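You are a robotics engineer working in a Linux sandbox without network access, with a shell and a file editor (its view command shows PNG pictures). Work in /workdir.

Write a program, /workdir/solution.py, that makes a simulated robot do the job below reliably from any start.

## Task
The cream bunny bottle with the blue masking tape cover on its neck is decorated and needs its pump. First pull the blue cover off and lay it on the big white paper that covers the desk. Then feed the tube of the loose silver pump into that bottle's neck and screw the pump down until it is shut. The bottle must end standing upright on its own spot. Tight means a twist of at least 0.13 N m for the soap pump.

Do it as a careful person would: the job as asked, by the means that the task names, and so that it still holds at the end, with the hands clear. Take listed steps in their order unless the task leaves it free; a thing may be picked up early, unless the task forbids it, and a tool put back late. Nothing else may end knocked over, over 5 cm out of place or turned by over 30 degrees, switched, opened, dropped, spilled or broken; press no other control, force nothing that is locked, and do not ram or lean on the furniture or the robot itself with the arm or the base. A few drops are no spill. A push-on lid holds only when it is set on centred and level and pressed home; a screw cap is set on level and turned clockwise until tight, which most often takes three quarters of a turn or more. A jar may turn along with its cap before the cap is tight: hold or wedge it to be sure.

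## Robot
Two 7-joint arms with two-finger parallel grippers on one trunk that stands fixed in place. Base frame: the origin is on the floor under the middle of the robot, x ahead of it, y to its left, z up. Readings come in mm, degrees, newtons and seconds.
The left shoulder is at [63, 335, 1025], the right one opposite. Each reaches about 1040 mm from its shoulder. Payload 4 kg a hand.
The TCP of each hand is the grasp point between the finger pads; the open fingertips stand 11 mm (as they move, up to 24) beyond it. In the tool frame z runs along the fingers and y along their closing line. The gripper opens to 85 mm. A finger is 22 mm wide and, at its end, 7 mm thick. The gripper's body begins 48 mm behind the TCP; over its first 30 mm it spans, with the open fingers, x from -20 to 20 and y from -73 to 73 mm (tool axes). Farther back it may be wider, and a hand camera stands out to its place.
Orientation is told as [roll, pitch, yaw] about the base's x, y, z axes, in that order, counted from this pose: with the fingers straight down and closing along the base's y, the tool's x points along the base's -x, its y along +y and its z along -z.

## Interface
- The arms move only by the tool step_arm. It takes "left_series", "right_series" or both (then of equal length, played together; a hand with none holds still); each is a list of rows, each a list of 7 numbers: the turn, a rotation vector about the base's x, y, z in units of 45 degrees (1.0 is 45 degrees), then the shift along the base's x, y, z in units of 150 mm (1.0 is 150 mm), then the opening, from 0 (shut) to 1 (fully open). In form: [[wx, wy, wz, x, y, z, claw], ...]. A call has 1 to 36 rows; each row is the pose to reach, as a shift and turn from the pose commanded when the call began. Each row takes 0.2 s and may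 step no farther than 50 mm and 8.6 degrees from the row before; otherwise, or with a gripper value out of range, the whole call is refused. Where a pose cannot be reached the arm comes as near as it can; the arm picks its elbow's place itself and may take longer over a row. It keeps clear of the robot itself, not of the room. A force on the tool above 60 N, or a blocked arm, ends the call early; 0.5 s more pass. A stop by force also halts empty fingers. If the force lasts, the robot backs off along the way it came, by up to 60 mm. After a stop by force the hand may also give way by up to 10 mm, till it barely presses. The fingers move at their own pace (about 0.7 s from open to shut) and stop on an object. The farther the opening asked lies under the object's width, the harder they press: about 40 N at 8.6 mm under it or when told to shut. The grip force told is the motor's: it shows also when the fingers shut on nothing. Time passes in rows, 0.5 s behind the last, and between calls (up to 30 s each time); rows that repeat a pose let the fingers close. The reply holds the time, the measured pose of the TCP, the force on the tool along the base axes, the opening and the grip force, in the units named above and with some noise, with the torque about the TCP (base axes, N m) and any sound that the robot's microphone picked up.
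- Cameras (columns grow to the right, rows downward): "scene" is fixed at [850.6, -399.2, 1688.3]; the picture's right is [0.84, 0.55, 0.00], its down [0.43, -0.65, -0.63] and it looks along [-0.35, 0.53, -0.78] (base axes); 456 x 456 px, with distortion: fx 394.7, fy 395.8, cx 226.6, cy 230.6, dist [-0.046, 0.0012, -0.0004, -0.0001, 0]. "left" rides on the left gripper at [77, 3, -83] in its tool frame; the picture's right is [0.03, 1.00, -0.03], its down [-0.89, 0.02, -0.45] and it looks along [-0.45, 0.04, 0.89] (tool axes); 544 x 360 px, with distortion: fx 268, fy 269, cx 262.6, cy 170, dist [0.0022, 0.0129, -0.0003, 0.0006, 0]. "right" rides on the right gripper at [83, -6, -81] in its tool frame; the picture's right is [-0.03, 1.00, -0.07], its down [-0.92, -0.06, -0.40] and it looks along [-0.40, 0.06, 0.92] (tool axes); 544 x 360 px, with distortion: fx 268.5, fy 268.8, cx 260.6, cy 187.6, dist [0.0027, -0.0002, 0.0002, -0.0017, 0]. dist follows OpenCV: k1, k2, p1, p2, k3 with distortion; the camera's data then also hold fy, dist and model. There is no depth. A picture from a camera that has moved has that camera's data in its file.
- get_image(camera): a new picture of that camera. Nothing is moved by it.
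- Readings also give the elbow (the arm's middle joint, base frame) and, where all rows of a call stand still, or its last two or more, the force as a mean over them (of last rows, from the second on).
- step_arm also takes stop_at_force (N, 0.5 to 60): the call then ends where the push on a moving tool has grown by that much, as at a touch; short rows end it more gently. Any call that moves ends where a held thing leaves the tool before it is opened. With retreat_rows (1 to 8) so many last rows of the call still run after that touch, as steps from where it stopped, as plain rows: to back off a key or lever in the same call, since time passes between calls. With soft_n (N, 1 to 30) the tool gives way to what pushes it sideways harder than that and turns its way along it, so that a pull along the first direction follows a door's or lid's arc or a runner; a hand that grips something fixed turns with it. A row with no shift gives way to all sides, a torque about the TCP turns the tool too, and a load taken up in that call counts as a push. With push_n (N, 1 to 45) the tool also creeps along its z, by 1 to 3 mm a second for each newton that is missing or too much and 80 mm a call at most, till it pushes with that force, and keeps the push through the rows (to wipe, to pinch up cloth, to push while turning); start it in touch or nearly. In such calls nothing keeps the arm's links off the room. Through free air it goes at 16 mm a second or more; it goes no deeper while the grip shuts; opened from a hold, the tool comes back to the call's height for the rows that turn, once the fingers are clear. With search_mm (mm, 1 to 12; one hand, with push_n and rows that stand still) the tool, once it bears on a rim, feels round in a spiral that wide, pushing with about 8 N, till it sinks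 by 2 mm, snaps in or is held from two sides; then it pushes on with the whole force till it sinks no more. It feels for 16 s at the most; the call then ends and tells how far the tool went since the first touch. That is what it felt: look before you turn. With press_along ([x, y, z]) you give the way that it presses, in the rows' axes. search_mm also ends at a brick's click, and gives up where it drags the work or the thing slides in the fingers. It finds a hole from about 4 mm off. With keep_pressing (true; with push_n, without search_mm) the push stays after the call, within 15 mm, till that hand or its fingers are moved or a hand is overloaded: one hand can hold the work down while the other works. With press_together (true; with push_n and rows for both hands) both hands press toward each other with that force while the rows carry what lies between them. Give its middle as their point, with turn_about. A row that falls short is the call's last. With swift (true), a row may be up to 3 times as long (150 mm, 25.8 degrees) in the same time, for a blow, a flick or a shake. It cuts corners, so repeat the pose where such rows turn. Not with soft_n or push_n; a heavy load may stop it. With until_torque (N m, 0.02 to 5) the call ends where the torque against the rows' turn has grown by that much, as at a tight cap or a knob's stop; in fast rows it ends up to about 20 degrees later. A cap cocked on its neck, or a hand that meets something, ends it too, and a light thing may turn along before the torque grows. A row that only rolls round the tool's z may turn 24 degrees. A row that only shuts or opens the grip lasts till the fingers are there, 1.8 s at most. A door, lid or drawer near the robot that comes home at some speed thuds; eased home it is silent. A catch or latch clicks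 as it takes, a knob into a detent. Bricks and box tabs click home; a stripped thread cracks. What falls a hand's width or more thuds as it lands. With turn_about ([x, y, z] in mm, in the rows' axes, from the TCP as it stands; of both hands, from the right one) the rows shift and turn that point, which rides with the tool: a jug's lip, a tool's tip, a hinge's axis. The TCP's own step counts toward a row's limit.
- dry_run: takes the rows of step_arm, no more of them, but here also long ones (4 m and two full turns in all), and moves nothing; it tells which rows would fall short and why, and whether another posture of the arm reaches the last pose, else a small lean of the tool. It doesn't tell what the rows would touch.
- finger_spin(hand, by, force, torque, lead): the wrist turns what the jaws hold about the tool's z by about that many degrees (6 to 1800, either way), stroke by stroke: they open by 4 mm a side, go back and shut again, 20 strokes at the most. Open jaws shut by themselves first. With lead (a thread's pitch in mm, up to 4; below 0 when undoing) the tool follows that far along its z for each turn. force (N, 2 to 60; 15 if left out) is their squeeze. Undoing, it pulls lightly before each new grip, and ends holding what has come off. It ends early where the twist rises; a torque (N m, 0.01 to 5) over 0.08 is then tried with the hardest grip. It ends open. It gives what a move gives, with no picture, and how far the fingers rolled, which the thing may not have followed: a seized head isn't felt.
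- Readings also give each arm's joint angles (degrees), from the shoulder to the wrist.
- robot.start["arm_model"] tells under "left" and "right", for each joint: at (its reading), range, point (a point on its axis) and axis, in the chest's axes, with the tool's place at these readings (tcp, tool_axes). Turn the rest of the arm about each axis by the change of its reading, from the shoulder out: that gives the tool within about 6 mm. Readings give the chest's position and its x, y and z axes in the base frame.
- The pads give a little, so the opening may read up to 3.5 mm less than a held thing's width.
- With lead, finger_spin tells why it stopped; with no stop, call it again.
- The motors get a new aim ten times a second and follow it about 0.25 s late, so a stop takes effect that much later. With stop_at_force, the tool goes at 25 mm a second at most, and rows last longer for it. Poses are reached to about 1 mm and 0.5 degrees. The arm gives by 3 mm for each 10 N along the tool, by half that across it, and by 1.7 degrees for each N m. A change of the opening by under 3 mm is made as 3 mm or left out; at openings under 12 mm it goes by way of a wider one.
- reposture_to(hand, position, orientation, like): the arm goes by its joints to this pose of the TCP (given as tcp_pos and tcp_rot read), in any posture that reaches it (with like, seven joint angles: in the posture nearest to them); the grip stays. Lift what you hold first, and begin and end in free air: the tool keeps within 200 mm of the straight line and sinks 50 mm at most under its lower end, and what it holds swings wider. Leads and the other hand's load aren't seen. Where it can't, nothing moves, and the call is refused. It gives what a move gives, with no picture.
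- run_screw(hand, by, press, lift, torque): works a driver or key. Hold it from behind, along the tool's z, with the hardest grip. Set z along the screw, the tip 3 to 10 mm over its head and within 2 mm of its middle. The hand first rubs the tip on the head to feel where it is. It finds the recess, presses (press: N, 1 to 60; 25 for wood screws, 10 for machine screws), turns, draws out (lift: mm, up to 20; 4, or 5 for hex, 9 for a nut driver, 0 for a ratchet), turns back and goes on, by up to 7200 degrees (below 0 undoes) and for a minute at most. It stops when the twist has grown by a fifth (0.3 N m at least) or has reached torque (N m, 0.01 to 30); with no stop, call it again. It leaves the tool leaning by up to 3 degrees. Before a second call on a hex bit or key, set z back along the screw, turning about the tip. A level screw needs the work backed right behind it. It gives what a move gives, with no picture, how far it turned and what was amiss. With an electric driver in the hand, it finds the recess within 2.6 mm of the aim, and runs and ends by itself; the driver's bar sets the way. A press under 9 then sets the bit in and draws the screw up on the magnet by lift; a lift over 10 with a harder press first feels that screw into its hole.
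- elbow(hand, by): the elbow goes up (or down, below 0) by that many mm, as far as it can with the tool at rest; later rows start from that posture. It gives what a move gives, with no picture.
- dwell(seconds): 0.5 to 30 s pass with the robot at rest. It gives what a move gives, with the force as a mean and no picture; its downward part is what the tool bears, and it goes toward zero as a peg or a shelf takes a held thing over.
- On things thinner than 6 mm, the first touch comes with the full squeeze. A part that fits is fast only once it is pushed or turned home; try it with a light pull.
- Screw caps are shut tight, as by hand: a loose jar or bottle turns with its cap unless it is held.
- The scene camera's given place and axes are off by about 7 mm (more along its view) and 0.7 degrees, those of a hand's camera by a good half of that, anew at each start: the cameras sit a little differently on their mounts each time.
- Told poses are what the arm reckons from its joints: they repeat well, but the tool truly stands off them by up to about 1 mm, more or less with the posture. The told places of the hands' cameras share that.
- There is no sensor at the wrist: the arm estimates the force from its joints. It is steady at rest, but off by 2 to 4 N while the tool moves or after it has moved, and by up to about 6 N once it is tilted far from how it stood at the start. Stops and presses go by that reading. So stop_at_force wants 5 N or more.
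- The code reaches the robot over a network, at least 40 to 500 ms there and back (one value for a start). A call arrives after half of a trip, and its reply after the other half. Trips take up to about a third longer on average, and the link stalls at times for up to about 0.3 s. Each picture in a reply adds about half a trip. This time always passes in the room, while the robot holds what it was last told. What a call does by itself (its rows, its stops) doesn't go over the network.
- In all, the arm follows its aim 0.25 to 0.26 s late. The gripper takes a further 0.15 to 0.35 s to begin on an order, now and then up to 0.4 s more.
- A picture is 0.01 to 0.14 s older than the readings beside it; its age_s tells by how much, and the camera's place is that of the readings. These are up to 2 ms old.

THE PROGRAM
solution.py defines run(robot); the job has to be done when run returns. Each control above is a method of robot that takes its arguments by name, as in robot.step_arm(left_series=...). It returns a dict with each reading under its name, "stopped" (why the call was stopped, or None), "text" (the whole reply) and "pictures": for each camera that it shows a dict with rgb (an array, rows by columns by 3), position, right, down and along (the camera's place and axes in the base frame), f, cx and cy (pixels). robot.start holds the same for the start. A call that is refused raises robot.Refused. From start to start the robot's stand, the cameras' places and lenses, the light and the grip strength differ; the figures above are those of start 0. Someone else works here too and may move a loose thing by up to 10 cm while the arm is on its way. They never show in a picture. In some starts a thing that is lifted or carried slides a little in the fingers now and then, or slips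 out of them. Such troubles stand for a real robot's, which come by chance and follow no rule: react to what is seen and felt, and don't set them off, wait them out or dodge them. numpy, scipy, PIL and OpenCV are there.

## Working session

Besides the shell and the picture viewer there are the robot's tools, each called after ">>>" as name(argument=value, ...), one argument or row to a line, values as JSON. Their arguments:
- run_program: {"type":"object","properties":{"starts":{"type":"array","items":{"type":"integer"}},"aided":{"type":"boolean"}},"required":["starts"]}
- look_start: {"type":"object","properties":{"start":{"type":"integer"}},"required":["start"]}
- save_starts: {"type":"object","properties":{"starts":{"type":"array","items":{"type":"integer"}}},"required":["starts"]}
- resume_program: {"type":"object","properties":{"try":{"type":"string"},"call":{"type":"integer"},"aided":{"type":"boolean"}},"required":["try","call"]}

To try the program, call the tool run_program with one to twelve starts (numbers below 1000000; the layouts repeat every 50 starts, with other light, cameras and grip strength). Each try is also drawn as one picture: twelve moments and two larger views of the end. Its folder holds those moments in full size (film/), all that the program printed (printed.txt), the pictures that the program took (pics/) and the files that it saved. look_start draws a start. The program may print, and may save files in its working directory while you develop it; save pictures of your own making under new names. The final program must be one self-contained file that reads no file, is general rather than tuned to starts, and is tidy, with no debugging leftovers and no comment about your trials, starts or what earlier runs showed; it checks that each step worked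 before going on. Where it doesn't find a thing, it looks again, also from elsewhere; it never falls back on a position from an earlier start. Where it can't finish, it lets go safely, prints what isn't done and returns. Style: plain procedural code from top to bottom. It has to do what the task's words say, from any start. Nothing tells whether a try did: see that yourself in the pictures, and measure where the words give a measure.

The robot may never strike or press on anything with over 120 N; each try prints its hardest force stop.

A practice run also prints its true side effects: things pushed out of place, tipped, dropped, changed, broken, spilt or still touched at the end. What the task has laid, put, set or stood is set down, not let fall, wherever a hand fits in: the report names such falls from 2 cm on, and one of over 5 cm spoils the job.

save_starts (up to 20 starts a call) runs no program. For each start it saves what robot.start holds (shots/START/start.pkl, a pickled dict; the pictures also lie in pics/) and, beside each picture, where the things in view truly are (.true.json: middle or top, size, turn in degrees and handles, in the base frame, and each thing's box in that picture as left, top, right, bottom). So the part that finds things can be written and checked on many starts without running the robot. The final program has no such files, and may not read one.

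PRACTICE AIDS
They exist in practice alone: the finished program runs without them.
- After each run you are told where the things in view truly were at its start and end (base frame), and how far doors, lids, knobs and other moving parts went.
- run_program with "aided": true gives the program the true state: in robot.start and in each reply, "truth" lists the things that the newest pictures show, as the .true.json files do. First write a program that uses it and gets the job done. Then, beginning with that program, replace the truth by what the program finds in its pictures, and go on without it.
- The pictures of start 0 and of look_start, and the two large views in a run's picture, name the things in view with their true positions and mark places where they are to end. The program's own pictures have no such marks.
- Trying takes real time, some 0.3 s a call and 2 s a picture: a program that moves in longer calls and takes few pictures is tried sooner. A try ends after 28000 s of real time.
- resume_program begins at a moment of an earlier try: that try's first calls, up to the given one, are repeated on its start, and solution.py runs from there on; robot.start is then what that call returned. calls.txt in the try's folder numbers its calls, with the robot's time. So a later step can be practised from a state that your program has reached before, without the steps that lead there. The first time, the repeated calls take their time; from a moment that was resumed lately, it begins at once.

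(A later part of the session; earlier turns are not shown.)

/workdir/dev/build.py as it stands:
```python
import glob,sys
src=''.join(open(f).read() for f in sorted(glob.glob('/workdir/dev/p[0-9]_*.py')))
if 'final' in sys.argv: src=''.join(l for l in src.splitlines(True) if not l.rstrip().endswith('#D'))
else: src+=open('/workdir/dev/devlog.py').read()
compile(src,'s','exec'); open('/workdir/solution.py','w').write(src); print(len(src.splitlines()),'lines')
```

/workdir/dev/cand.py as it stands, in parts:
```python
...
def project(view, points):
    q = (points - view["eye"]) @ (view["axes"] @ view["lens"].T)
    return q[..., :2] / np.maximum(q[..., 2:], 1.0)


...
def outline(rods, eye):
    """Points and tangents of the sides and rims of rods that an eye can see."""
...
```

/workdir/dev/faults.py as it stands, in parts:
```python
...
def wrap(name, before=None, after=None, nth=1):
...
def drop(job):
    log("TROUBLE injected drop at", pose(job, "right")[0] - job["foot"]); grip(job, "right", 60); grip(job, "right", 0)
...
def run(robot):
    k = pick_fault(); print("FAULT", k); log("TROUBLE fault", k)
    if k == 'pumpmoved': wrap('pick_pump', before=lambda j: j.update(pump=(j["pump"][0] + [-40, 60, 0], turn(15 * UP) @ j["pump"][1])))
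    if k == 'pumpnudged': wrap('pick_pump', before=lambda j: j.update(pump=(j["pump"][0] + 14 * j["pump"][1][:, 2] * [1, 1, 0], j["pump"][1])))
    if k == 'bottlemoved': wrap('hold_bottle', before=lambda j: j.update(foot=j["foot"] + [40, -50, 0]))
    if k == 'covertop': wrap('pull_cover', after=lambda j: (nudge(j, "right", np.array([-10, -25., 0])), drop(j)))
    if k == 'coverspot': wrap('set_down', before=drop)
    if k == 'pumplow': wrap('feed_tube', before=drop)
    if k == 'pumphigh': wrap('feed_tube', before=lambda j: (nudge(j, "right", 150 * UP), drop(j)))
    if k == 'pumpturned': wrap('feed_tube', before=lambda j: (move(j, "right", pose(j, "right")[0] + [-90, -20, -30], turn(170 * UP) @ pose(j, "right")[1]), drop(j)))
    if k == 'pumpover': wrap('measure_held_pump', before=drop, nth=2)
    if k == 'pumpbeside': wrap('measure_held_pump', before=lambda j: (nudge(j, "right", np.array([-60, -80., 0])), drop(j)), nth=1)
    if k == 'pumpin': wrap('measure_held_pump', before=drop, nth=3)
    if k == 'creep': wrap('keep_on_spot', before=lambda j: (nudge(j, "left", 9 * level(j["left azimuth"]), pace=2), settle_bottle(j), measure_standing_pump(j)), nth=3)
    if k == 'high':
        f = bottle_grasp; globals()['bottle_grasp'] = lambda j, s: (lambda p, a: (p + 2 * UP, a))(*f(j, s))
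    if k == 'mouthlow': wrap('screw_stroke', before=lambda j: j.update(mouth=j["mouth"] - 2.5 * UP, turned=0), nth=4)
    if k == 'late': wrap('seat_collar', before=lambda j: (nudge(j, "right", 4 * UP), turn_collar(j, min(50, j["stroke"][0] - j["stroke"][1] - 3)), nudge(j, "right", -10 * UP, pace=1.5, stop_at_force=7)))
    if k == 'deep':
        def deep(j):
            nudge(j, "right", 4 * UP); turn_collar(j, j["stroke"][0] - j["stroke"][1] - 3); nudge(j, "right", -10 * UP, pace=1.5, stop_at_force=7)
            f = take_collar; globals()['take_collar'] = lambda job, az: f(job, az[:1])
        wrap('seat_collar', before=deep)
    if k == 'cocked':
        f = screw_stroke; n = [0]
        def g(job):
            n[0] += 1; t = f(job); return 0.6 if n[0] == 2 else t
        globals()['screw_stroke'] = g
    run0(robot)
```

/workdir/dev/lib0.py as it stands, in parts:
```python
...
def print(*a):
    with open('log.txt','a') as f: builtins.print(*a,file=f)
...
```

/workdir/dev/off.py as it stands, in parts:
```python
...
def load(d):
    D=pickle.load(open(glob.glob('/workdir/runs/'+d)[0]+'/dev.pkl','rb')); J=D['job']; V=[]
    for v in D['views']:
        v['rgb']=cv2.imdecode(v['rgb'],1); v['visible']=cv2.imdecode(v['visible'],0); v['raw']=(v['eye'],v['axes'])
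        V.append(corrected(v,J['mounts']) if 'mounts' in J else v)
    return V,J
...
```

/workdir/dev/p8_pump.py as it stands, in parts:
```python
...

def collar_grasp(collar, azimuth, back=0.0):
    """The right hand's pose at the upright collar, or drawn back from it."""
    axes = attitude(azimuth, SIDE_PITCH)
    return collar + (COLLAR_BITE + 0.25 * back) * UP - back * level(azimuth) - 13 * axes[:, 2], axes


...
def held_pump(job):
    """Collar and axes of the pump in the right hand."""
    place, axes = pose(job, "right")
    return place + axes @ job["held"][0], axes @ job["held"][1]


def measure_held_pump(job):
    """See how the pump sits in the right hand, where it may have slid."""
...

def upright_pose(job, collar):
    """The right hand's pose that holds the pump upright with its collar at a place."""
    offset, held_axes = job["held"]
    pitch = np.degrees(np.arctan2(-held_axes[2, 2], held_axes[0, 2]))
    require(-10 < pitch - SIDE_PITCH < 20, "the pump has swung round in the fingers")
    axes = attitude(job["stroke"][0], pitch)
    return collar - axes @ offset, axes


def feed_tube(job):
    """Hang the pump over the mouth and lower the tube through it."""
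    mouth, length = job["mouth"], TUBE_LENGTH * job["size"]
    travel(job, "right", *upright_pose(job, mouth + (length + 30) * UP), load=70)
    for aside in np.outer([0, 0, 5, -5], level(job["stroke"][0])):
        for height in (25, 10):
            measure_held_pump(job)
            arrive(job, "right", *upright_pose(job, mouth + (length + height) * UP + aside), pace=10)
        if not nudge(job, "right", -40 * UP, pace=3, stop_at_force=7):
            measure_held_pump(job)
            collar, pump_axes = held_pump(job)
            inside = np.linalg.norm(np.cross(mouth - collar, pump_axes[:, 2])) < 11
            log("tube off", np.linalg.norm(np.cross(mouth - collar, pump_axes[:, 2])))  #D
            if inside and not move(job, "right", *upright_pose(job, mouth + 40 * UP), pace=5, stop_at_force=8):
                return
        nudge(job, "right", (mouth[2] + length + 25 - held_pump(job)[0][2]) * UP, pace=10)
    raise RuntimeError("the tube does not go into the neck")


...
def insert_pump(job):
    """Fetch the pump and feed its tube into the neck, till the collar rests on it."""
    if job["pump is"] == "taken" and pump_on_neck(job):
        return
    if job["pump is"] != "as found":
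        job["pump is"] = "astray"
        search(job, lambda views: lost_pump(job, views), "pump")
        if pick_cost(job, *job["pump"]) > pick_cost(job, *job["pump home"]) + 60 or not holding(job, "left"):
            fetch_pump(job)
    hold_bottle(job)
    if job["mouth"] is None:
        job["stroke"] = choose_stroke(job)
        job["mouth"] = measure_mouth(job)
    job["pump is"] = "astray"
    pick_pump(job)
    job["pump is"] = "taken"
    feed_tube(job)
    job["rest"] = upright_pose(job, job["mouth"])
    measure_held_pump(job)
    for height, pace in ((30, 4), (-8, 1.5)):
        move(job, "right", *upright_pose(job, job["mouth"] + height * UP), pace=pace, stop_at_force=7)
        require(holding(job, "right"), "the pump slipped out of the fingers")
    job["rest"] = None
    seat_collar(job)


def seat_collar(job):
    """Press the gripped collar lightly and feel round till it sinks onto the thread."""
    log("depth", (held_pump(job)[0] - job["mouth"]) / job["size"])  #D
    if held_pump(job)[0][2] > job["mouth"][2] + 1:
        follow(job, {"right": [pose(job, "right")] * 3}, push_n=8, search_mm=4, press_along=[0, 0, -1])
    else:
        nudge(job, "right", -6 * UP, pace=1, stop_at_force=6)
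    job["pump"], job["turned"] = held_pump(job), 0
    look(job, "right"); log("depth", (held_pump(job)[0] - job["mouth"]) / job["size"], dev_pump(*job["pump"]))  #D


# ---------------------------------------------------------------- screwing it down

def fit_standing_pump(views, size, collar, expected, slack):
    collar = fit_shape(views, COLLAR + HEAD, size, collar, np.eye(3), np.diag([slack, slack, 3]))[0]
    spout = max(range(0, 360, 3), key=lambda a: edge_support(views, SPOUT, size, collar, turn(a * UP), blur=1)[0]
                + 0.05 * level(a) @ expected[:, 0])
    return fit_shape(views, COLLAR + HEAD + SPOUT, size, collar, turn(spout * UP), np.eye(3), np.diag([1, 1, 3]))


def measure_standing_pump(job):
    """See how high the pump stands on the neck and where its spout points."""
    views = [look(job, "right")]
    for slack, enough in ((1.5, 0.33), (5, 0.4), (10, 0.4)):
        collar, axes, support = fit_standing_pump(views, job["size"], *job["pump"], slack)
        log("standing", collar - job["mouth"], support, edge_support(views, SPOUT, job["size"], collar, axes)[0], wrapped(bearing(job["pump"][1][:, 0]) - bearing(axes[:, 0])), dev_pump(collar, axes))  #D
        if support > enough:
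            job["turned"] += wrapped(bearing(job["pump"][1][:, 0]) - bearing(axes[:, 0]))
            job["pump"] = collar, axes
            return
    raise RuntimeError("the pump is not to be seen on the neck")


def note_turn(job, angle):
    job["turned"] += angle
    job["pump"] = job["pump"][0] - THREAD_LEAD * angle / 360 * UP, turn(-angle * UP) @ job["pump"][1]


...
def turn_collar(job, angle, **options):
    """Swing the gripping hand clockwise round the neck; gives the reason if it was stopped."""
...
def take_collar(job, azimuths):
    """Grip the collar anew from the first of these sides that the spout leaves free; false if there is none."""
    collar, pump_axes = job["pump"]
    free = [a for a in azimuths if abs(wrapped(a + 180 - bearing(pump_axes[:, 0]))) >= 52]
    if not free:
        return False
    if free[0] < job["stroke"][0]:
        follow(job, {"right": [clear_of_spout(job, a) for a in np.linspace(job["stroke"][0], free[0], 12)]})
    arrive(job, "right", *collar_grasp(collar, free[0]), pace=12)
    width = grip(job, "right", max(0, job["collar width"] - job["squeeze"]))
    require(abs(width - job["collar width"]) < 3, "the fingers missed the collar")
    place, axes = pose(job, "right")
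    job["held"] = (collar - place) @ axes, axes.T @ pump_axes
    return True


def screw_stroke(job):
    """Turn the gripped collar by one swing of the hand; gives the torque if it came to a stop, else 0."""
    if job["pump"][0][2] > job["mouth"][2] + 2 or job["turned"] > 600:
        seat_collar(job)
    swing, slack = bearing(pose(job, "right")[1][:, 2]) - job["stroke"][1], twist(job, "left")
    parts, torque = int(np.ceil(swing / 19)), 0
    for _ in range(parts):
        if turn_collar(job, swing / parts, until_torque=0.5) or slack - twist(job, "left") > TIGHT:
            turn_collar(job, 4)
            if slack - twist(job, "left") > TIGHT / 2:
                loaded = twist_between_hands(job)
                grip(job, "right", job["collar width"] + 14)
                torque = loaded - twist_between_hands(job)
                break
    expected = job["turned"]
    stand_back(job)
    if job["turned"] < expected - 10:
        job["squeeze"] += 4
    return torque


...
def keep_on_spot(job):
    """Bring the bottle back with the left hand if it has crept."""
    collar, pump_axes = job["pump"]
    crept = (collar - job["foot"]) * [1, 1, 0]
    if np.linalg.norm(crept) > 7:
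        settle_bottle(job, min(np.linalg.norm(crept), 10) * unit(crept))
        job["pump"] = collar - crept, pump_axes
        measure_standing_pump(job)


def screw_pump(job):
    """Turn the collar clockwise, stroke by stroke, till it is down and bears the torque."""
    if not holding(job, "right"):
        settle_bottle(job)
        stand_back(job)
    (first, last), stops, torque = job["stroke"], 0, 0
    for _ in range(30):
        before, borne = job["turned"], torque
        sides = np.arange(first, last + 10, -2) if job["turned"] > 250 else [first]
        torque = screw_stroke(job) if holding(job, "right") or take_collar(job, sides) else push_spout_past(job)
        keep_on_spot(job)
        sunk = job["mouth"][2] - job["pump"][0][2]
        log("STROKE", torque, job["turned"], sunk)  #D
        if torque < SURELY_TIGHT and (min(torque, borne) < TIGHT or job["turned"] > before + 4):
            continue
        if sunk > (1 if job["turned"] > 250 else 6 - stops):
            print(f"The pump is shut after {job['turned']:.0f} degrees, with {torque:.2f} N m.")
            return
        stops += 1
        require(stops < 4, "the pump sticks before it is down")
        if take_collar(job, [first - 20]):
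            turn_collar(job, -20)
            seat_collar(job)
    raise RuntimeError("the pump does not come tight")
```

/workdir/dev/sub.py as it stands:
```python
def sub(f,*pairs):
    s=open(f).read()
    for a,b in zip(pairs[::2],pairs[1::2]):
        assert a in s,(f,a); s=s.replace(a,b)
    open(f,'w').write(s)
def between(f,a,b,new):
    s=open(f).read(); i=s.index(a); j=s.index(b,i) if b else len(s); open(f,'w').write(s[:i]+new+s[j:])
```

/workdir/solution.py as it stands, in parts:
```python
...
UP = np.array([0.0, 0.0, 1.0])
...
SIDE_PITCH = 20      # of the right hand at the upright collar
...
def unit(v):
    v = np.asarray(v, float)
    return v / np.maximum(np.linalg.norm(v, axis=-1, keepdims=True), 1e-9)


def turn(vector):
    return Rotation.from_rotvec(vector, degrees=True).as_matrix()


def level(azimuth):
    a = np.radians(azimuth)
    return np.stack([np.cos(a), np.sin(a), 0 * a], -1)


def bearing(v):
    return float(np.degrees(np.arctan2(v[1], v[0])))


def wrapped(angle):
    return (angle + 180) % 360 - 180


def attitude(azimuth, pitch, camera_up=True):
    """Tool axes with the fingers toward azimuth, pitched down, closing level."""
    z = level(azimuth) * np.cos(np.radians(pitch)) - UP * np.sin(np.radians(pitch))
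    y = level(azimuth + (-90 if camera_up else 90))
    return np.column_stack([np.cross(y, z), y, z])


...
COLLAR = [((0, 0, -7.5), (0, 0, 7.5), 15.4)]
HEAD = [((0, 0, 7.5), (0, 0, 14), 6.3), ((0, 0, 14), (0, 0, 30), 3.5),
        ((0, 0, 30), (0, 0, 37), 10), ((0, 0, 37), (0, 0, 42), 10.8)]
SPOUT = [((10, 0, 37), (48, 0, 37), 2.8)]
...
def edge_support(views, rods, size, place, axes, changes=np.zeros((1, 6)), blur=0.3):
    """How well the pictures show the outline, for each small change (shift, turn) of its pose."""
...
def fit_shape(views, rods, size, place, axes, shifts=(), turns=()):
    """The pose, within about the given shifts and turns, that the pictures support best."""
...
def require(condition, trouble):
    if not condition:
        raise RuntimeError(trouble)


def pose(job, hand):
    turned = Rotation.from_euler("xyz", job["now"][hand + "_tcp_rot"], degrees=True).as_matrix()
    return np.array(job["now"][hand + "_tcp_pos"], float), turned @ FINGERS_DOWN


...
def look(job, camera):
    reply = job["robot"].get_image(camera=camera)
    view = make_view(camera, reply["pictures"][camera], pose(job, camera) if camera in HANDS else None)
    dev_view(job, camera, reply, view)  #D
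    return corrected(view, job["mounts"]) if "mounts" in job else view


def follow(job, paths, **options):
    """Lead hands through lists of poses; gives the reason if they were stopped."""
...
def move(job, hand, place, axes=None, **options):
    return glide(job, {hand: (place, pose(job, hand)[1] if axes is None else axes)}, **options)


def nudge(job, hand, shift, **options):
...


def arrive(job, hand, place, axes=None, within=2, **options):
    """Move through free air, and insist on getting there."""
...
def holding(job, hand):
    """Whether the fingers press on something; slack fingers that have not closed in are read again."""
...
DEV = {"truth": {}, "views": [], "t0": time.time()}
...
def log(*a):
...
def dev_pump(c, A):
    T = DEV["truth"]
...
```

```bash
cd /workdir && cat > /tmp/ed.py <<'E'
import sys; sys.path.insert(0,'/workdir/dev')
from sub import *
f='dev/p8_pump.py'
between(f,'def fit_standing_pump','def note_turn','''def fit_standing_pump(views, size, expected, collar, slack, lean):
    collar = fit_shape(views, COLLAR + HEAD, size, collar, turn(lean), np.diag([slack, slack, 3]))[0]
    axes = max(turn(lean) @ turn(np.outer(range(0, 360, 3), UP)), key=lambda each: (
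        edge_support(views, SPOUT, size, collar, each, blur=1)[0] + 0.05 * each[:, 0] @ expected[:, 0]))
    sway = 1 + 0.15 * np.linalg.norm(lean)
    return fit_shape(views, COLLAR + HEAD + SPOUT, size, collar, axes, np.eye(3), np.diag([sway, sway, 3]))


def measure_standing_pump(job):
    """See how high the pump stands on the neck, whether it leans on the rim, and where its spout points."""
    views, fits = [look(job, "right")], []
    upright = [(job["pump"][0], slack, 0 * UP) for slack in (1.5, 5, 10)]
    leaning = [(job["mouth"] + 4 * (UP + level(a)), 2, 15 * level(a + 90)) for a in range(0, 360, 30)]
    for guess in upright + leaning:
        collar, axes, support = fit_standing_pump(views, job["size"], job["pump"][1], *guess)
        log("standing", collar - job["mouth"], np.degrees(axes[:2, 2]), support, wrapped(bearing(job["pump"][1][:, 0]) - bearing(axes[:, 0])), dev_pump(collar, axes))  #D
        fits.append((support - 0.05 * bool(fits), collar, axes))
        if fits[-1][0] > 0.45:
            break
    support, collar, axes = max(fits, key=lambda fit: fit[0])
    require(support > 0.33, "the pump is not to be seen on the neck")
    job["turned"] += wrapped(bearing(job["pump"][1][:, 0]) - bearing(axes[:, 0]))
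    job["pump"] = collar, axes


''')
E
python3 /tmp/ed.py && python3 dev/build.py && cat > dev/k17.py <<'E'
import sys,pickle,time,os; sys.path.insert(0,'/workdir')
import solution as S, numpy as np, cv2
def views(run,where):
    d=pickle.load(open('/workdir/runs/%s/dev.pkl'%run,'rb'))
    out=[]
    for v in d['views']:
        if v['where']==where: out.append(dict(v,rgb=cv2.imdecode(v['rgb'],-1),visible=cv2.imdecode(v['visible'],-1)))
    return d['job'],out
if __name__=='__main__':
    job,V=views(sys.argv[1],'measure_standing_pump')
    S.log=lambda *a: print(' '.join(' '.join(str(round(x,2) if isinstance(x,float) else x) for x in a).split())[:150])
    for k in map(int,sys.argv[2:]):
        v=V[k]; S.DEV['truth']=v['truth']; S.look=lambda j,c:v
        job['pump']=job['mouth'],np.eye(3); t=time.time()
        try: S.measure_standing_pump(job)
        except RuntimeError as e: print(e)
        print('time',time.time()-t)
E
python3 dev/k17.py 044_start92 0; python3 dev/k17.py 025_start87 0 | cut -c1-70; cat runs/03[2-5]*/log.txt runs/04[04]*/log.txt | grep ^standing | sed 's/.*\] \(0\.[0-9]*\) [0-9.-]* [0-9.-]* |.*/\1/' | grep -E '^0' | sort | uniq -c | awk '{printf "%s:%s ",$2,$1}'
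```

```text
1485 lines
standing [ 6.92 -0.04 -2.56] [ 0.59 -0.46] 0.21 26.55 | err [ 3.64 -0.45 -5.9 ] axis err [-14.92 0.12 2.14] yaw 62.0 tilt 16 h 148.8 pl -0.0 btilt 0 b
standing [12.3 7.93 -2.71] [-0.28 0.04] 0.26 31.65 | err [ 9.02 7.52 -6.05] axis err [-15.79 0.61 2.14] yaw 62.0 tilt 16 h 148.8 pl -0.0 btilt 0 byaw 
standing [19.74 4.65 0.65] [ 0.95 -0.25] 0.32 46.06 | err [16.46 4.24 -2.69] axis err [-14.56 0.32 2.13] yaw 62.0 tilt 16 h 148.8 pl -0.0 btilt 0 byaw
standing [9.57 2.16 4.12] [15.74 0.48] 0.61 32.29 | err [6.28 1.75 0.78] axis err [ 0.23 1.06 -0.06] yaw 62.0 tilt 16 h 148.8 pl -0.0 btilt 0 byaw -89
time 1.2368674278259277
standing [ -1.92 -2.27 -11.76] [-0.45 -0.25] 0.15 149.75 | err [107.15
standing [-5.05 -7.48 -6.11] [-0.19 -0.1 ] 0.14 147.67 | err [104.02 1
standing [-5.3 -7.96 -5.65] [-0.13 -0.1 ] 0.14 147.61 | err [103.77 14
standing [4.38 0.24 5.92] [15.94 1.35] 0.11 41.77 | err [113.45 157.3 
standing [4.89 1.24 4.4 ] [14.98 6.25] 0.1 58.15 | err [113.96 158.31 
standing [4.63 2.21 5.7 ] [ 6.03 13.15] 0.1 -39.12 | err [113.7 159.27
standing [-2.63 6.76 -1.4 ] [ 0.38 17.13] 0.1 -27.76 | err [106.44 163
standing [0.54 2.57 9.55] [-8.45 13.44] 0.1 -18.99 | err [109.61 159.6
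standing [-2.61 -1.48 -2.57] [-11.45 7.51] 0.11 -67.12 | err [106.46 1
standing [-1.77 -0.84 0.67] [-14.43 -0.38] 0.09 -32.63 | err [107.3 15
standing [-3.78 -3.17 5.6 ] [-13.73 -8.19] 0.11 -70.62 | err [105.29 1
standing [ 0.75 -3.73 -5.84] [ -6.47 -12.83] 0.18 172.98 | err [109.82
standing [-1.2 -7.77 -4.06] [ -0.34 -18.73] 0.18 176.1 | err [107.87 1
standing [ 3.92 -1.47 9.4 ] [ 8.78 -9.21] 0.1 -0.03 | err [112.99 155.
standing [4.46 0.2 6.49] [15.31 -5.83] 0.09 27.78 | err [113.53 157.26
the pump is not to be seen on the neck
time 4.6692492961883545
0.08:1 0.09:1 0.1:1 0.28:2 0.29:4 0.3:3 0.48:2 0.49:5 0.5:1 0.51:8 0.52:10 0.53:17 0.54:26 0.55:30 0.56:37 0.57:50 0.58:42 0.59:53 0.6:32 0.61:34 0.62:22 0.63:15 0.64:12 0.65:9 0.66:5 0.67:8 0.68:1 0.69:1 
```

```bash
cd /workdir && cat > /tmp/t.py <<'E'
import sys; sys.path.insert(0,'/workdir/dev')
from k17 import *
job,V=views('044_start92','measure_standing_pump')
S.log=lambda *a:None
v=V[0]; S.DEV['truth']=v['truth']; S.look=lambda j,c:v
job['pump']=job['mouth'],np.eye(3); S.measure_standing_pump(job)
c,A=job['pump']; s=job['size']; print(c,job['mouth'],{k:v['truth'][k] for k in ('soap pump','soap pump plunger','soap dispenser bottle')})
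rods=[(np.multiply(a,s),np.multiply(b,s),r*s) for a,b,r in S.COLLAR+S.HEAD+S.SPOUT]
p=S.outline(rods,(v['eye']-c)@A)[0]@A.T+c
im=cv2.resize(v['rgb'][...,::-1],None,fx=2,fy=2,interpolation=cv2.INTER_CUBIC).copy()
for q in S.project(v,p): cv2.circle(im,tuple(np.rint(q*2+.5).astype(int).tolist()),1,(0,0,255),-1)
cv2.imwrite('/workdir/dev/t.png',im[:,200:900])
E
python3 /tmp/t.py
```

```text
[764.49  77.19 948.84] [754.92  75.03 944.72] {'soap pump': {'name': 'soap pump', 'centre': [743.0, 76.0, 894.0], 'size': [34.0, 34.0, 145.0], 'yaw': 62.0, 'tilt': 16, 'foot_top_z': [818.0, 970.0]}, 'soap pump plunger': {'name': 'soap pump plunger', 'centre': [777.0, 71.0, 983.0], 'handles': [[771.0, 75.0, 993.0]], 'moves': 'slides', 'axis': [-0.27, 0.01, -0.96], 'now': -0.0, 'shut_open': [0.0, 12.0]}, 'soap dispenser bottle': {'name': 'soap dispenser bottle', 'centre': [754.0, 76.0, 866.0], 'size': [89.0, 89.0, 156.0], 'yaw': -89.0, 'tilt': 0, 'foot_top_z': [788.0, 944.0]}}
```

View /workdir/dev/t.png

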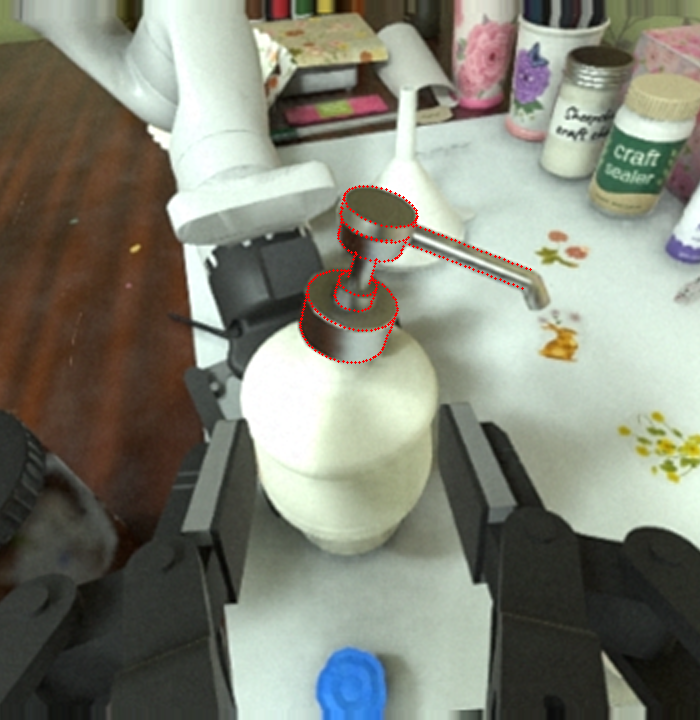

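```bash
cd /workdir && cat > /tmp/ed.py <<'E'
import sys; sys.path.insert(0,'/workdir/dev')
from sub import *
f='dev/p8_pump.py'
sub(f,'''def collar_grasp(collar, azimuth, back=0.0):
    """The right hand's pose at the upright collar, or drawn back from it."""
    axes = attitude(azimuth, SIDE_PITCH)''','''def collar_grasp(collar, azimuth, back=0.0, lean=0.0):
    """The right hand's pose at the standing collar, or drawn back from it."""
    axes = attitude(azimuth, SIDE_PITCH + lean)''',
'''def upright_pose(job, collar):
    """The right hand's pose that holds the pump upright with its collar at a place."""''','''def upright_pose(job, collar, lean=0):
    """The right hand's pose that holds the pump upright, but for lean, with its collar at a place."""''',
'''attitude(job["stroke"][0], pitch)''','''attitude(job["stroke"][0], pitch + lean)''',
'''mouth + 40 * UP), pace=5''','''mouth + 60 * UP), pace=5''')
between(f,'''    job["rest"] = upright_pose(job, job["mouth"])''','# ---------------------------------------------------------------- screwing','''    seat_collar(job)


def seated(job):
    """Whether the collar stands level and has sunk over the rim."""
    collar, pump_axes = job["pump"]
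    return collar[2] < job["mouth"][2] + 2.5 and pump_axes[2, 2] > np.cos(np.radians(7))


def lower_collar(job, lean):
    """See from above the neck how the pump is held, and lower it till it bears."""
    collar, pump_axes = held_pump(job)
    job["rest"] = pose(job, "right")[0] + job["mouth"] - collar, pose(job, "right")[1]
    nudge(job, "right", max(0, job["mouth"][2] + 60 - collar[2]) * pump_axes[:, 2], pace=4, stop_at_force=8)
    measure_held_pump(job)
    for height, pace in ((55, 4), (30, 4), (-8, 1.5)):
        move(job, "right", *upright_pose(job, job["mouth"] + height * UP, lean), pace=pace, stop_at_force=7)
        require(holding(job, "right"), "the pump slipped out of the fingers")
    job["pump"], job["rest"] = held_pump(job), None
    log("depth", (held_pump(job)[0] - job["mouth"]) / job["size"])  #D


def seat_collar(job):
    """Press the gripped collar lightly and feel round till it sinks; failing that, wider and at other leans."""
    for width, lean in ((4, 0), (7, 2), (7, -2), (10, 0), (8, 4), (8, -4)):
        if not seated(job):
            lower_collar(job, lean)
        if seated(job):
            nudge(job, "right", -6 * UP, pace=1, stop_at_force=6)
        else:
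            follow(job, {"right": [pose(job, "right")] * 3}, push_n=8, search_mm=width, press_along=[0, 0, -1])
        job["pump"], job["turned"] = held_pump(job), 0
        look(job, "right"); log("depth", (held_pump(job)[0] - job["mouth"]) / job["size"], dev_pump(*job["pump"]))  #D
        if seated(job):
            return
    raise RuntimeError("the pump's collar does not sink onto the neck")


''')
sub(f,'''    arrive(job, "right", *collar_grasp(collar, free[0]), pace=12)''','''    lean = max(0, np.degrees(pump_axes[:, 2] @ level(free[0])) - 2)
    arrive(job, "right", *collar_grasp(collar, free[0], lean=lean), pace=12)''',
'''    place, axes = pose(job, "right")
    job["held"] = (collar - place) @ axes, axes.T @ pump_axes
    return True''','''    place, axes = pose(job, "right")
    stem = pump_axes[:, 2] @ axes
    squared = turn(np.degrees(np.cross(stem, unit(stem * [1, 0, 1]))))  # as the pads leave a leaning collar
    job["held"] = (collar - place) @ axes, squared @ axes.T @ pump_axes
    return True''',
'''    if job["pump"][0][2] > job["mouth"][2] + 2 or job["turned"] > 600:''','''    if not seated(job) or job["turned"] > 600:''',
'''    if np.linalg.norm(crept) > 7:''','''    if seated(job) and np.linalg.norm(crept) > 7:''',
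'''if job["turned"] > 250 else [first]''','''if job["turned"] > 250 or not seated(job) else [first]''')
sub('dev/faults.py','''    if k == 'creep':''','''    if k == 'rim': wrap('lower_collar', after=lambda j: (drop(j), require(False, "fault")))
    if k == 'fall': wrap('measure_held_pump', before=drop, nth=4)
    if k.startswith('spun'):
        def spun(j):
            nudge(j, "right", 6 * UP); n = len(k) - 3
            for _ in range(n):
                turn_collar(j, j["stroke"][0] - j["stroke"][1] - 3)
            nudge(j, "right", 3 * level(j["stroke"][0] + 90 * n)); drop(j); require(False, "fault")
        wrap('lower_collar', after=spun)
    if k in ('tiltp', 'tiltm'):
        f = upright_pose; globals()['upright_pose'] = lambda j, c, lean=0: f(j, c, lean + (4 if k == 'tiltp' else -3) * (c[2] < j["mouth"][2] + 58))
    if k == 'mouthoff': wrap('lower_collar', before=lambda j: j.update(mouth=j["mouth"] + 4 * level(j["stroke"][0] + 90)))
    if k == 'creep':''')
E
python3 /tmp/ed.py && python3 dev/build.py && cat dev/faults.py >> solution.py && echo "FAULTS='rim1 rim2 rim3 fall1 fall2 fall3 spun1 spun2 tiltp tiltm mouthoff1 mouthoff2'.split()" >> solution.py; rm -rf /tmp/fault_*
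```

```text
1506 lines
```

>>> run_program(
  starts=[92,94,98,102,103,105,107,111,112,114,72,59],
  aided=true,
)

```text
start 92: the program ran to its end; ended at 540 s after 281 calls; force stops 0; side effects: none; picture: runs/047_start92/film.png
truly, at the start (base frame, mm): soap dispenser bottle middle [755.0, 76.0, 866.0], turned -89.0 degrees; wood stain jar lid middle [595.0, 65.0, 908.0], turned 173.0 degrees; wood stain jar middle [595.0, 65.0, 850.0], turned 173.0 degrees; soap pump plunger middle [588.0, -129.0, 803.0], slid to -0.0 (shut 0.0, open 12.0); soap pump middle [684.0, -128.0, 803.0], turned -89.0 degrees; masking tape cover middle [755.0, 76.0, 937.0], turned -89.0 degrees; flat paintbrush middle [718.0, 213.0, 792.0], turned -39.0 degrees
truly, at the end (base frame, mm): soap dispenser bottle middle [753.0, 77.0, 866.0], turned -90.0 degrees; wood stain jar lid middle [595.0, 65.0, 908.0], turned 173.0 degrees; soap pump plunger middle [763.0, 76.0, 975.0], slid to -0.0 (shut 0.0, open 12.0); soap pump middle [753.0, 77.0, 880.0], turned 85.0 degrees; wood stain jar middle [595.0, 65.0, 850.0], turned 173.0 degrees
truly, parts that move: soap pump plunger slides from 0 (shut) to 12 (open) mm: -0 at the start, -0 to -0 on the way, -0 at the end
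FAULT tiltm
The pump is shut after 361 degrees, with 0.59 N m.
Done.

start 94: the program ran to its end; ended at 695 s after 333 calls; force stops 0; side effects: none; picture: runs/047_start94/film.png
truly, at the start (base frame, mm): soap dispenser bottle middle [845.0, 51.0, 773.0], turned -90.0 degrees; soap pump plunger middle [695.0, -125.0, 718.0], slid to -0.0 (shut 0.0, open 11.0); soap pump middle [779.0, -123.0, 718.0], turned -88.0 degrees; frog money bank middle [644.0, 95.0, 757.0], turned -104.0 degrees
truly, at the end (base frame, mm): soap dispenser bottle middle [845.0, 49.0, 773.0], turned -91.0 degrees; soap pump plunger middle [853.0, 46.0, 870.0], slid to -0.0 (shut 0.0, open 11.0); frog money bank middle [644.0, 95.0, 757.0], turned -104.0 degrees; soap pump middle [845.0, 49.0, 786.0], turned 69.0 degrees
truly, parts that move: soap pump plunger slides from 0 (shut) to 11 (open) mm: -0 at the start, -0 to -0 on the way, -0 at the end; butterfly box lid turns from 0 (shut) to 100 (open) degrees: -0 at the start, -0 to -0 on the way, -0 at the end
FAULT tiltp
Trying again, as the cover did not come off in the fingers
Trying again, as the pump's collar does not sink onto the neck
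The pump is shut after 354 degrees, with 1.35 N m.
Done.

start 98: the program ran to its end; ended at 469 s after 235 calls; force stops 0; side effects: none; picture: runs/047_start98/film.png
truly, at the start (base frame, mm): soap dispenser bottle middle [773.0, 64.0, 798.0], turned -92.0 degrees; glitter jar lid middle [670.0, -311.0, 837.0], turned -157.0 degrees; soap pump plunger middle [610.0, -113.0, 740.0], slid to -0.0 (shut 0.0, open 11.0); soap pump middle [697.0, -117.0, 740.0], turned -92.0 degrees; glitter jar middle [670.0, -311.0, 783.0], turned -157.0 degrees; masking tape cover middle [773.0, 64.0, 863.0], turned -92.0 degrees; flat paintbrush middle [694.0, 229.0, 730.0], turned -75.0 degrees; wooden stir stick middle [800.0, -272.0, 727.0], turned -10.0 degrees
truly, at the end (base frame, mm): soap dispenser bottle middle [772.0, 63.0, 798.0], turned -95.0 degrees; glitter jar lid middle [670.0, -311.0, 837.0], turned -157.0 degrees; soap pump plunger middle [780.0, 61.0, 898.0], slid to -0.0 (shut 0.0, open 11.0); soap pump middle [772.0, 63.0, 811.0], turned 75.0 degrees; glitter jar middle [670.0, -311.0, 783.0], turned -157.0 degrees
truly, parts that move: soap pump plunger slides from 0 (shut) to 11 (open) mm: -0 at the start, -0 to -0 on the way, -0 at the end; ink pad lid turns from 0 (shut) to 180 (open) degrees: 180 at the start, 180 to 180 on the way, 180 at the end
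FAULT mouthoff
The pump is shut after 362 degrees, with 1.02 N m.
Done.

start 102: the program ran to its end; ended at 631 s after 305 calls; force stops 0; side effects: none; picture: runs/047_start102/film.png
truly, at the start (base frame, mm): soap dispenser bottle middle [742.0, 181.0, 798.0], turned -84.0 degrees; soap pump plunger middle [603.0, -19.0, 740.0], slid to -0.0 (shut 0.0, open 11.0); soap pump middle [691.0, -10.0, 740.0], turned -84.0 degrees; masking tape cover middle [742.0, 181.0, 864.0], turned -84.0 degrees; flat paintbrush middle [702.0, 389.0, 729.0], turned -57.0 degrees; wooden stir stick middle [803.0, -218.0, 727.0], turned -10.0 degrees; scalloped paper plate middle [653.0, 664.0, 770.0], turned -60.0 degrees
truly, at the end (base frame, mm): soap dispenser bottle middle [741.0, 180.0, 798.0], turned -86.0 degrees; soap pump plunger middle [748.0, 176.0, 899.0], slid to -0.0 (shut 0.0, open 11.0); soap pump middle [741.0, 180.0, 811.0], turned 62.0 degrees
truly, parts that move: soap pump plunger slides from 0 (shut) to 11 (open) mm: -0 at the start, -0 to -0 on the way, -0 at the end
FAULT spun
Trying again, as fault
Trying again, as the pump has swung round in the fingers
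The pump is shut after 345 degrees, with 0.87 N m.
Done.

start 103: the program ran to its end; ended at 425 s after 216 calls; force stops 0; side effects: none; picture: runs/047_start103/film.png
truly, at the start (base frame, mm): soap dispenser bottle middle [789.0, 38.0, 816.0], turned -90.0 degrees; soap pump plunger middle [629.0, -151.0, 757.0], slid to -0.0 (shut 0.0, open 12.0); soap pump middle [718.0, -152.0, 757.0], turned -90.0 degrees
truly, at the end (base frame, mm): soap dispenser bottle middle [790.0, 37.0, 816.0], turned -88.0 degrees
truly, parts that move: soap pump plunger slides from 0 (shut) to 12 (open) mm: -0 at the start, -0 to -0 on the way, -0 at the end
FAULT fall
Trying again, as the pump's collar slipped out of the fingers
Trying again, as the pump has swung round in the fingers
Trying again, as the pump has swung round in the fingers
Stopped, as the pump is not to be seen on the neck. Not done: screwing the pump shut; leaving the bottle upright on its spot; the last check of the cover.

start 105: the program ran to its end; ended at 545 s after 267 calls; force stops 0; side effects: none; picture: runs/047_start105/film.png
truly, at the start (base frame, mm): soap dispenser bottle middle [759.0, 123.0, 810.0], turned -83.0 degrees; glitter jar lid middle [595.0, 124.0, 843.0], turned 94.0 degrees; glitter jar middle [595.0, 124.0, 792.0], turned 94.0 degrees; masking tape cover middle [759.0, 123.0, 876.0], turned -83.0 degrees; soap pump plunger middle [625.0, -80.0, 752.0], slid to -0.0 (shut 0.0, open 12.0); flat paintbrush middle [620.0, 274.0, 741.0], turned -21.0 degrees; soap pump middle [712.0, -69.0, 752.0], turned -82.0 degrees
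truly, at the end (base frame, mm): soap dispenser bottle middle [758.0, 120.0, 810.0], turned -86.0 degrees; glitter jar lid middle [595.0, 124.0, 843.0], turned 94.0 degrees; soap pump plunger middle [767.0, 120.0, 911.0], slid to -0.0 (shut 0.0, open 12.0); soap pump middle [758.0, 120.0, 823.0], turned 91.0 degrees; glitter jar middle [595.0, 124.0, 792.0], turned 94.0 degrees; flat paintbrush middle [620.0, 274.0, 741.0], turned -21.0 degrees
truly, parts that move: soap pump plunger slides from 0 (shut) to 12 (open) mm: -0 at the start, -0 to -0 on the way, -0 at the end
FAULT mouthoff
The pump is shut after 362 degrees, with 0.53 N m.
Done.

start 107: the program ran to its end; ended at 532 s after 266 calls; force stops 0; side effects: none; picture: runs/047_start107/film.png
truly, at the start (base frame, mm): soap dispenser bottle middle [790.0, 139.0, 808.0], turned -88.0 degrees; soap pump plunger middle [637.0, -55.0, 749.0], slid to -0.0 (shut 0.0, open 12.0); soap pump middle [726.0, -53.0, 749.0], turned -88.0 degrees
truly, at the end (base frame, mm): soap dispenser bottle middle [790.0, 139.0, 808.0], turned -89.0 degrees; soap pump plunger middle [799.0, 138.0, 911.0], slid to -0.0 (shut 0.0, open 12.0); soap pump middle [790.0, 139.0, 822.0], turned 84.0 degrees
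truly, parts that move: soap pump plunger slides from 0 (shut) to 12 (open) mm: -0 at the start, -0 to 0.4 on the way, -0 at the end
FAULT fall
Trying again, as the pump's collar slipped out of the fingers
The pump is shut after 397 degrees, with 1.20 N m.
Done.

start 111: the program ran to its end; ended at 594 s after 273 calls; force stops 0; side effects: none; picture: runs/047_start111/film.png
truly, at the start (base frame, mm): soap dispenser bottle middle [779.0, 63.0, 817.0], turned -88.0 degrees; soap pump plunger middle [628.0, -132.0, 759.0], slid to -0.0 (shut 0.0, open 12.0); soap pump middle [717.0, -128.0, 759.0], turned -87.0 degrees; glitter jar lid middle [599.0, 43.0, 859.0], turned -9.0 degrees; glitter jar middle [599.0, 43.0, 804.0], turned -9.0 degrees; wooden gift tag middle [666.0, -532.0, 746.0], turned 24.0 degrees
truly, at the end (base frame, mm): soap dispenser bottle middle [777.0, 62.0, 817.0], turned -89.0 degrees; glitter jar lid middle [599.0, 43.0, 859.0], turned -9.0 degrees; soap pump plunger middle [783.0, 56.0, 919.0], slid to -0.0 (shut 0.0, open 12.0); soap pump middle [777.0, 62.0, 831.0], turned 46.0 degrees; glitter jar middle [599.0, 43.0, 804.0], turned -9.0 degrees
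truly, parts that move: soap pump plunger slides from 0 (shut) to 12 (open) mm: -0 at the start, -0 to -0 on the way, -0 at the end
FAULT spun
Trying again, as fault
The pump is shut after 361 degrees, with 1.20 N m.
Done.

start 112: the program ran to its end; ended at 889 s after 361 calls; force stops 0; side effects: none; picture: runs/047_start112/film.png
truly, at the start (base frame, mm): soap dispenser bottle middle [782.0, 25.0, 787.0], turned -94.0 degrees; funnel middle [498.0, -358.0, 773.0], turned -60.0 degrees; soap pump plunger middle [617.0, -146.0, 730.0], slid to -0.0 (shut 0.0, open 11.0); soap pump middle [703.0, -150.0, 731.0], turned -92.0 degrees
truly, at the end (base frame, mm): soap dispenser bottle middle [779.0, 24.0, 787.0], turned -99.0 degrees; soap pump plunger middle [788.0, 22.0, 885.0], slid to -0.0 (shut 0.0, open 11.0); soap pump middle [779.0, 24.0, 800.0], turned 73.0 degrees; funnel middle [498.0, -358.0, 773.0], turned -60.0 degrees
truly, parts that move: soap pump plunger slides from 0 (shut) to 11 (open) mm: -0 at the start, -0 to 0.2 on the way, -0 at the end
FAULT fall
Trying again, as the pump's collar slipped out of the fingers
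Trying again, as the pump has swung round in the fingers
Trying again, as the pump's collar does not sink onto the neck
The pump is shut after 364 degrees, with 1.21 N m.
Done.

start 114: the program ran to its end; ended at 553 s after 305 calls; force stops 0; side effects: none; picture: runs/047_start114/film.png
truly, at the start (base frame, mm): soap dispenser bottle middle [797.0, 47.0, 781.0], turned -89.0 degrees; kitchen roll middle [608.0, 65.0, 818.0], turned -89.0 degrees; funnel middle [533.0, -346.0, 766.0], turned 19.0 degrees; soap pump plunger middle [649.0, -133.0, 725.0], slid to -0.0 (shut 0.0, open 11.0); soap pump middle [734.0, -128.0, 725.0], turned -86.0 degrees
truly, at the end (base frame, mm): soap dispenser bottle middle [797.0, 46.0, 781.0], turned -88.0 degrees; kitchen roll middle [608.0, 65.0, 818.0], turned -89.0 degrees; soap pump plunger middle [805.0, 46.0, 879.0], slid to -0.0 (shut 0.0, open 11.0); soap pump middle [797.0, 46.0, 794.0], turned 87.0 degrees; funnel middle [533.0, -346.0, 766.0], turned 19.0 degrees
truly, parts that move: soap pump plunger slides from 0 (shut) to 11 (open) mm: -0 at the start, -0 to -0 on the way, -0 at the end
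FAULT rim
Trying again, as fault
The pump is shut after 358 degrees, with 1.69 N m.
Done.

start 72: the program ran to its end; ended at 560 s after 313 calls; force stops 0; side effects: none; picture: runs/047_start72/film.png
truly, at the start (base frame, mm): soap dispenser bottle middle [790.0, 40.0, 800.0], turned -96.0 degrees; kitchen roll middle [528.0, -304.0, 838.0], turned 117.0 degrees; glitter jar lid middle [589.0, 48.0, 837.0], turned -69.0 degrees; glitter jar middle [589.0, 48.0, 784.0], turned -69.0 degrees; soap pump plunger middle [614.0, -129.0, 742.0], slid to -0.0 (shut 0.0, open 12.0); soap pump middle [702.0, -138.0, 742.0], turned -95.0 degrees
truly, at the end (base frame, mm): soap dispenser bottle middle [789.0, 40.0, 800.0], turned -96.0 degrees; kitchen roll middle [528.0, -304.0, 838.0], turned 117.0 degrees; glitter jar lid middle [589.0, 48.0, 837.0], turned -69.0 degrees; soap pump plunger middle [795.0, 34.0, 901.0], slid to -0.0 (shut 0.0, open 12.0); glitter jar middle [589.0, 48.0, 784.0], turned -69.0 degrees; soap pump middle [789.0, 40.0, 813.0], turned 48.0 degrees
truly, parts that move: soap pump plunger slides from 0 (shut) to 12 (open) mm: -0 at the start, -0 to -0 on the way, -0 at the end
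FAULT rim
Trying again, as fault
The pump is shut after 362 degrees, with 0.56 N m.
Done.

start 59: the program ran to its end; ended at 603 s after 321 calls; force stops 0; side effects: none; picture: runs/047_start59/film.png
truly, at the start (base frame, mm): soap dispenser bottle middle [812.0, 201.0, 765.0], turned -83.0 degrees; glitter jar lid middle [577.0, 156.0, 805.0], turned -38.0 degrees; glitter jar middle [577.0, 156.0, 752.0], turned -38.0 degrees; masking tape cover middle [812.0, 201.0, 828.0], turned -83.0 degrees; flat paintbrush middle [721.0, 310.0, 699.0], turned -23.0 degrees; soap pump plunger middle [681.0, 9.0, 709.0], slid to -0.0 (shut 0.0, open 11.0); soap pump middle [765.0, 20.0, 709.0], turned -82.0 degrees
truly, at the end (base frame, mm): soap dispenser bottle middle [813.0, 198.0, 765.0], turned -85.0 degrees; glitter jar lid middle [577.0, 156.0, 805.0], turned -38.0 degrees; soap pump plunger middle [821.0, 195.0, 862.0], slid to -0.0 (shut 0.0, open 11.0); soap pump middle [813.0, 198.0, 778.0], turned 68.0 degrees; glitter jar middle [577.0, 156.0, 752.0], turned -38.0 degrees
truly, parts that move: soap pump plunger slides from 0 (shut) to 11 (open) mm: -0 at the start, -0 to -0 on the way, -0 at the end
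FAULT rim
Trying again, as fault
The pump is shut after 362 degrees, with 0.49 N m.
Done.
```

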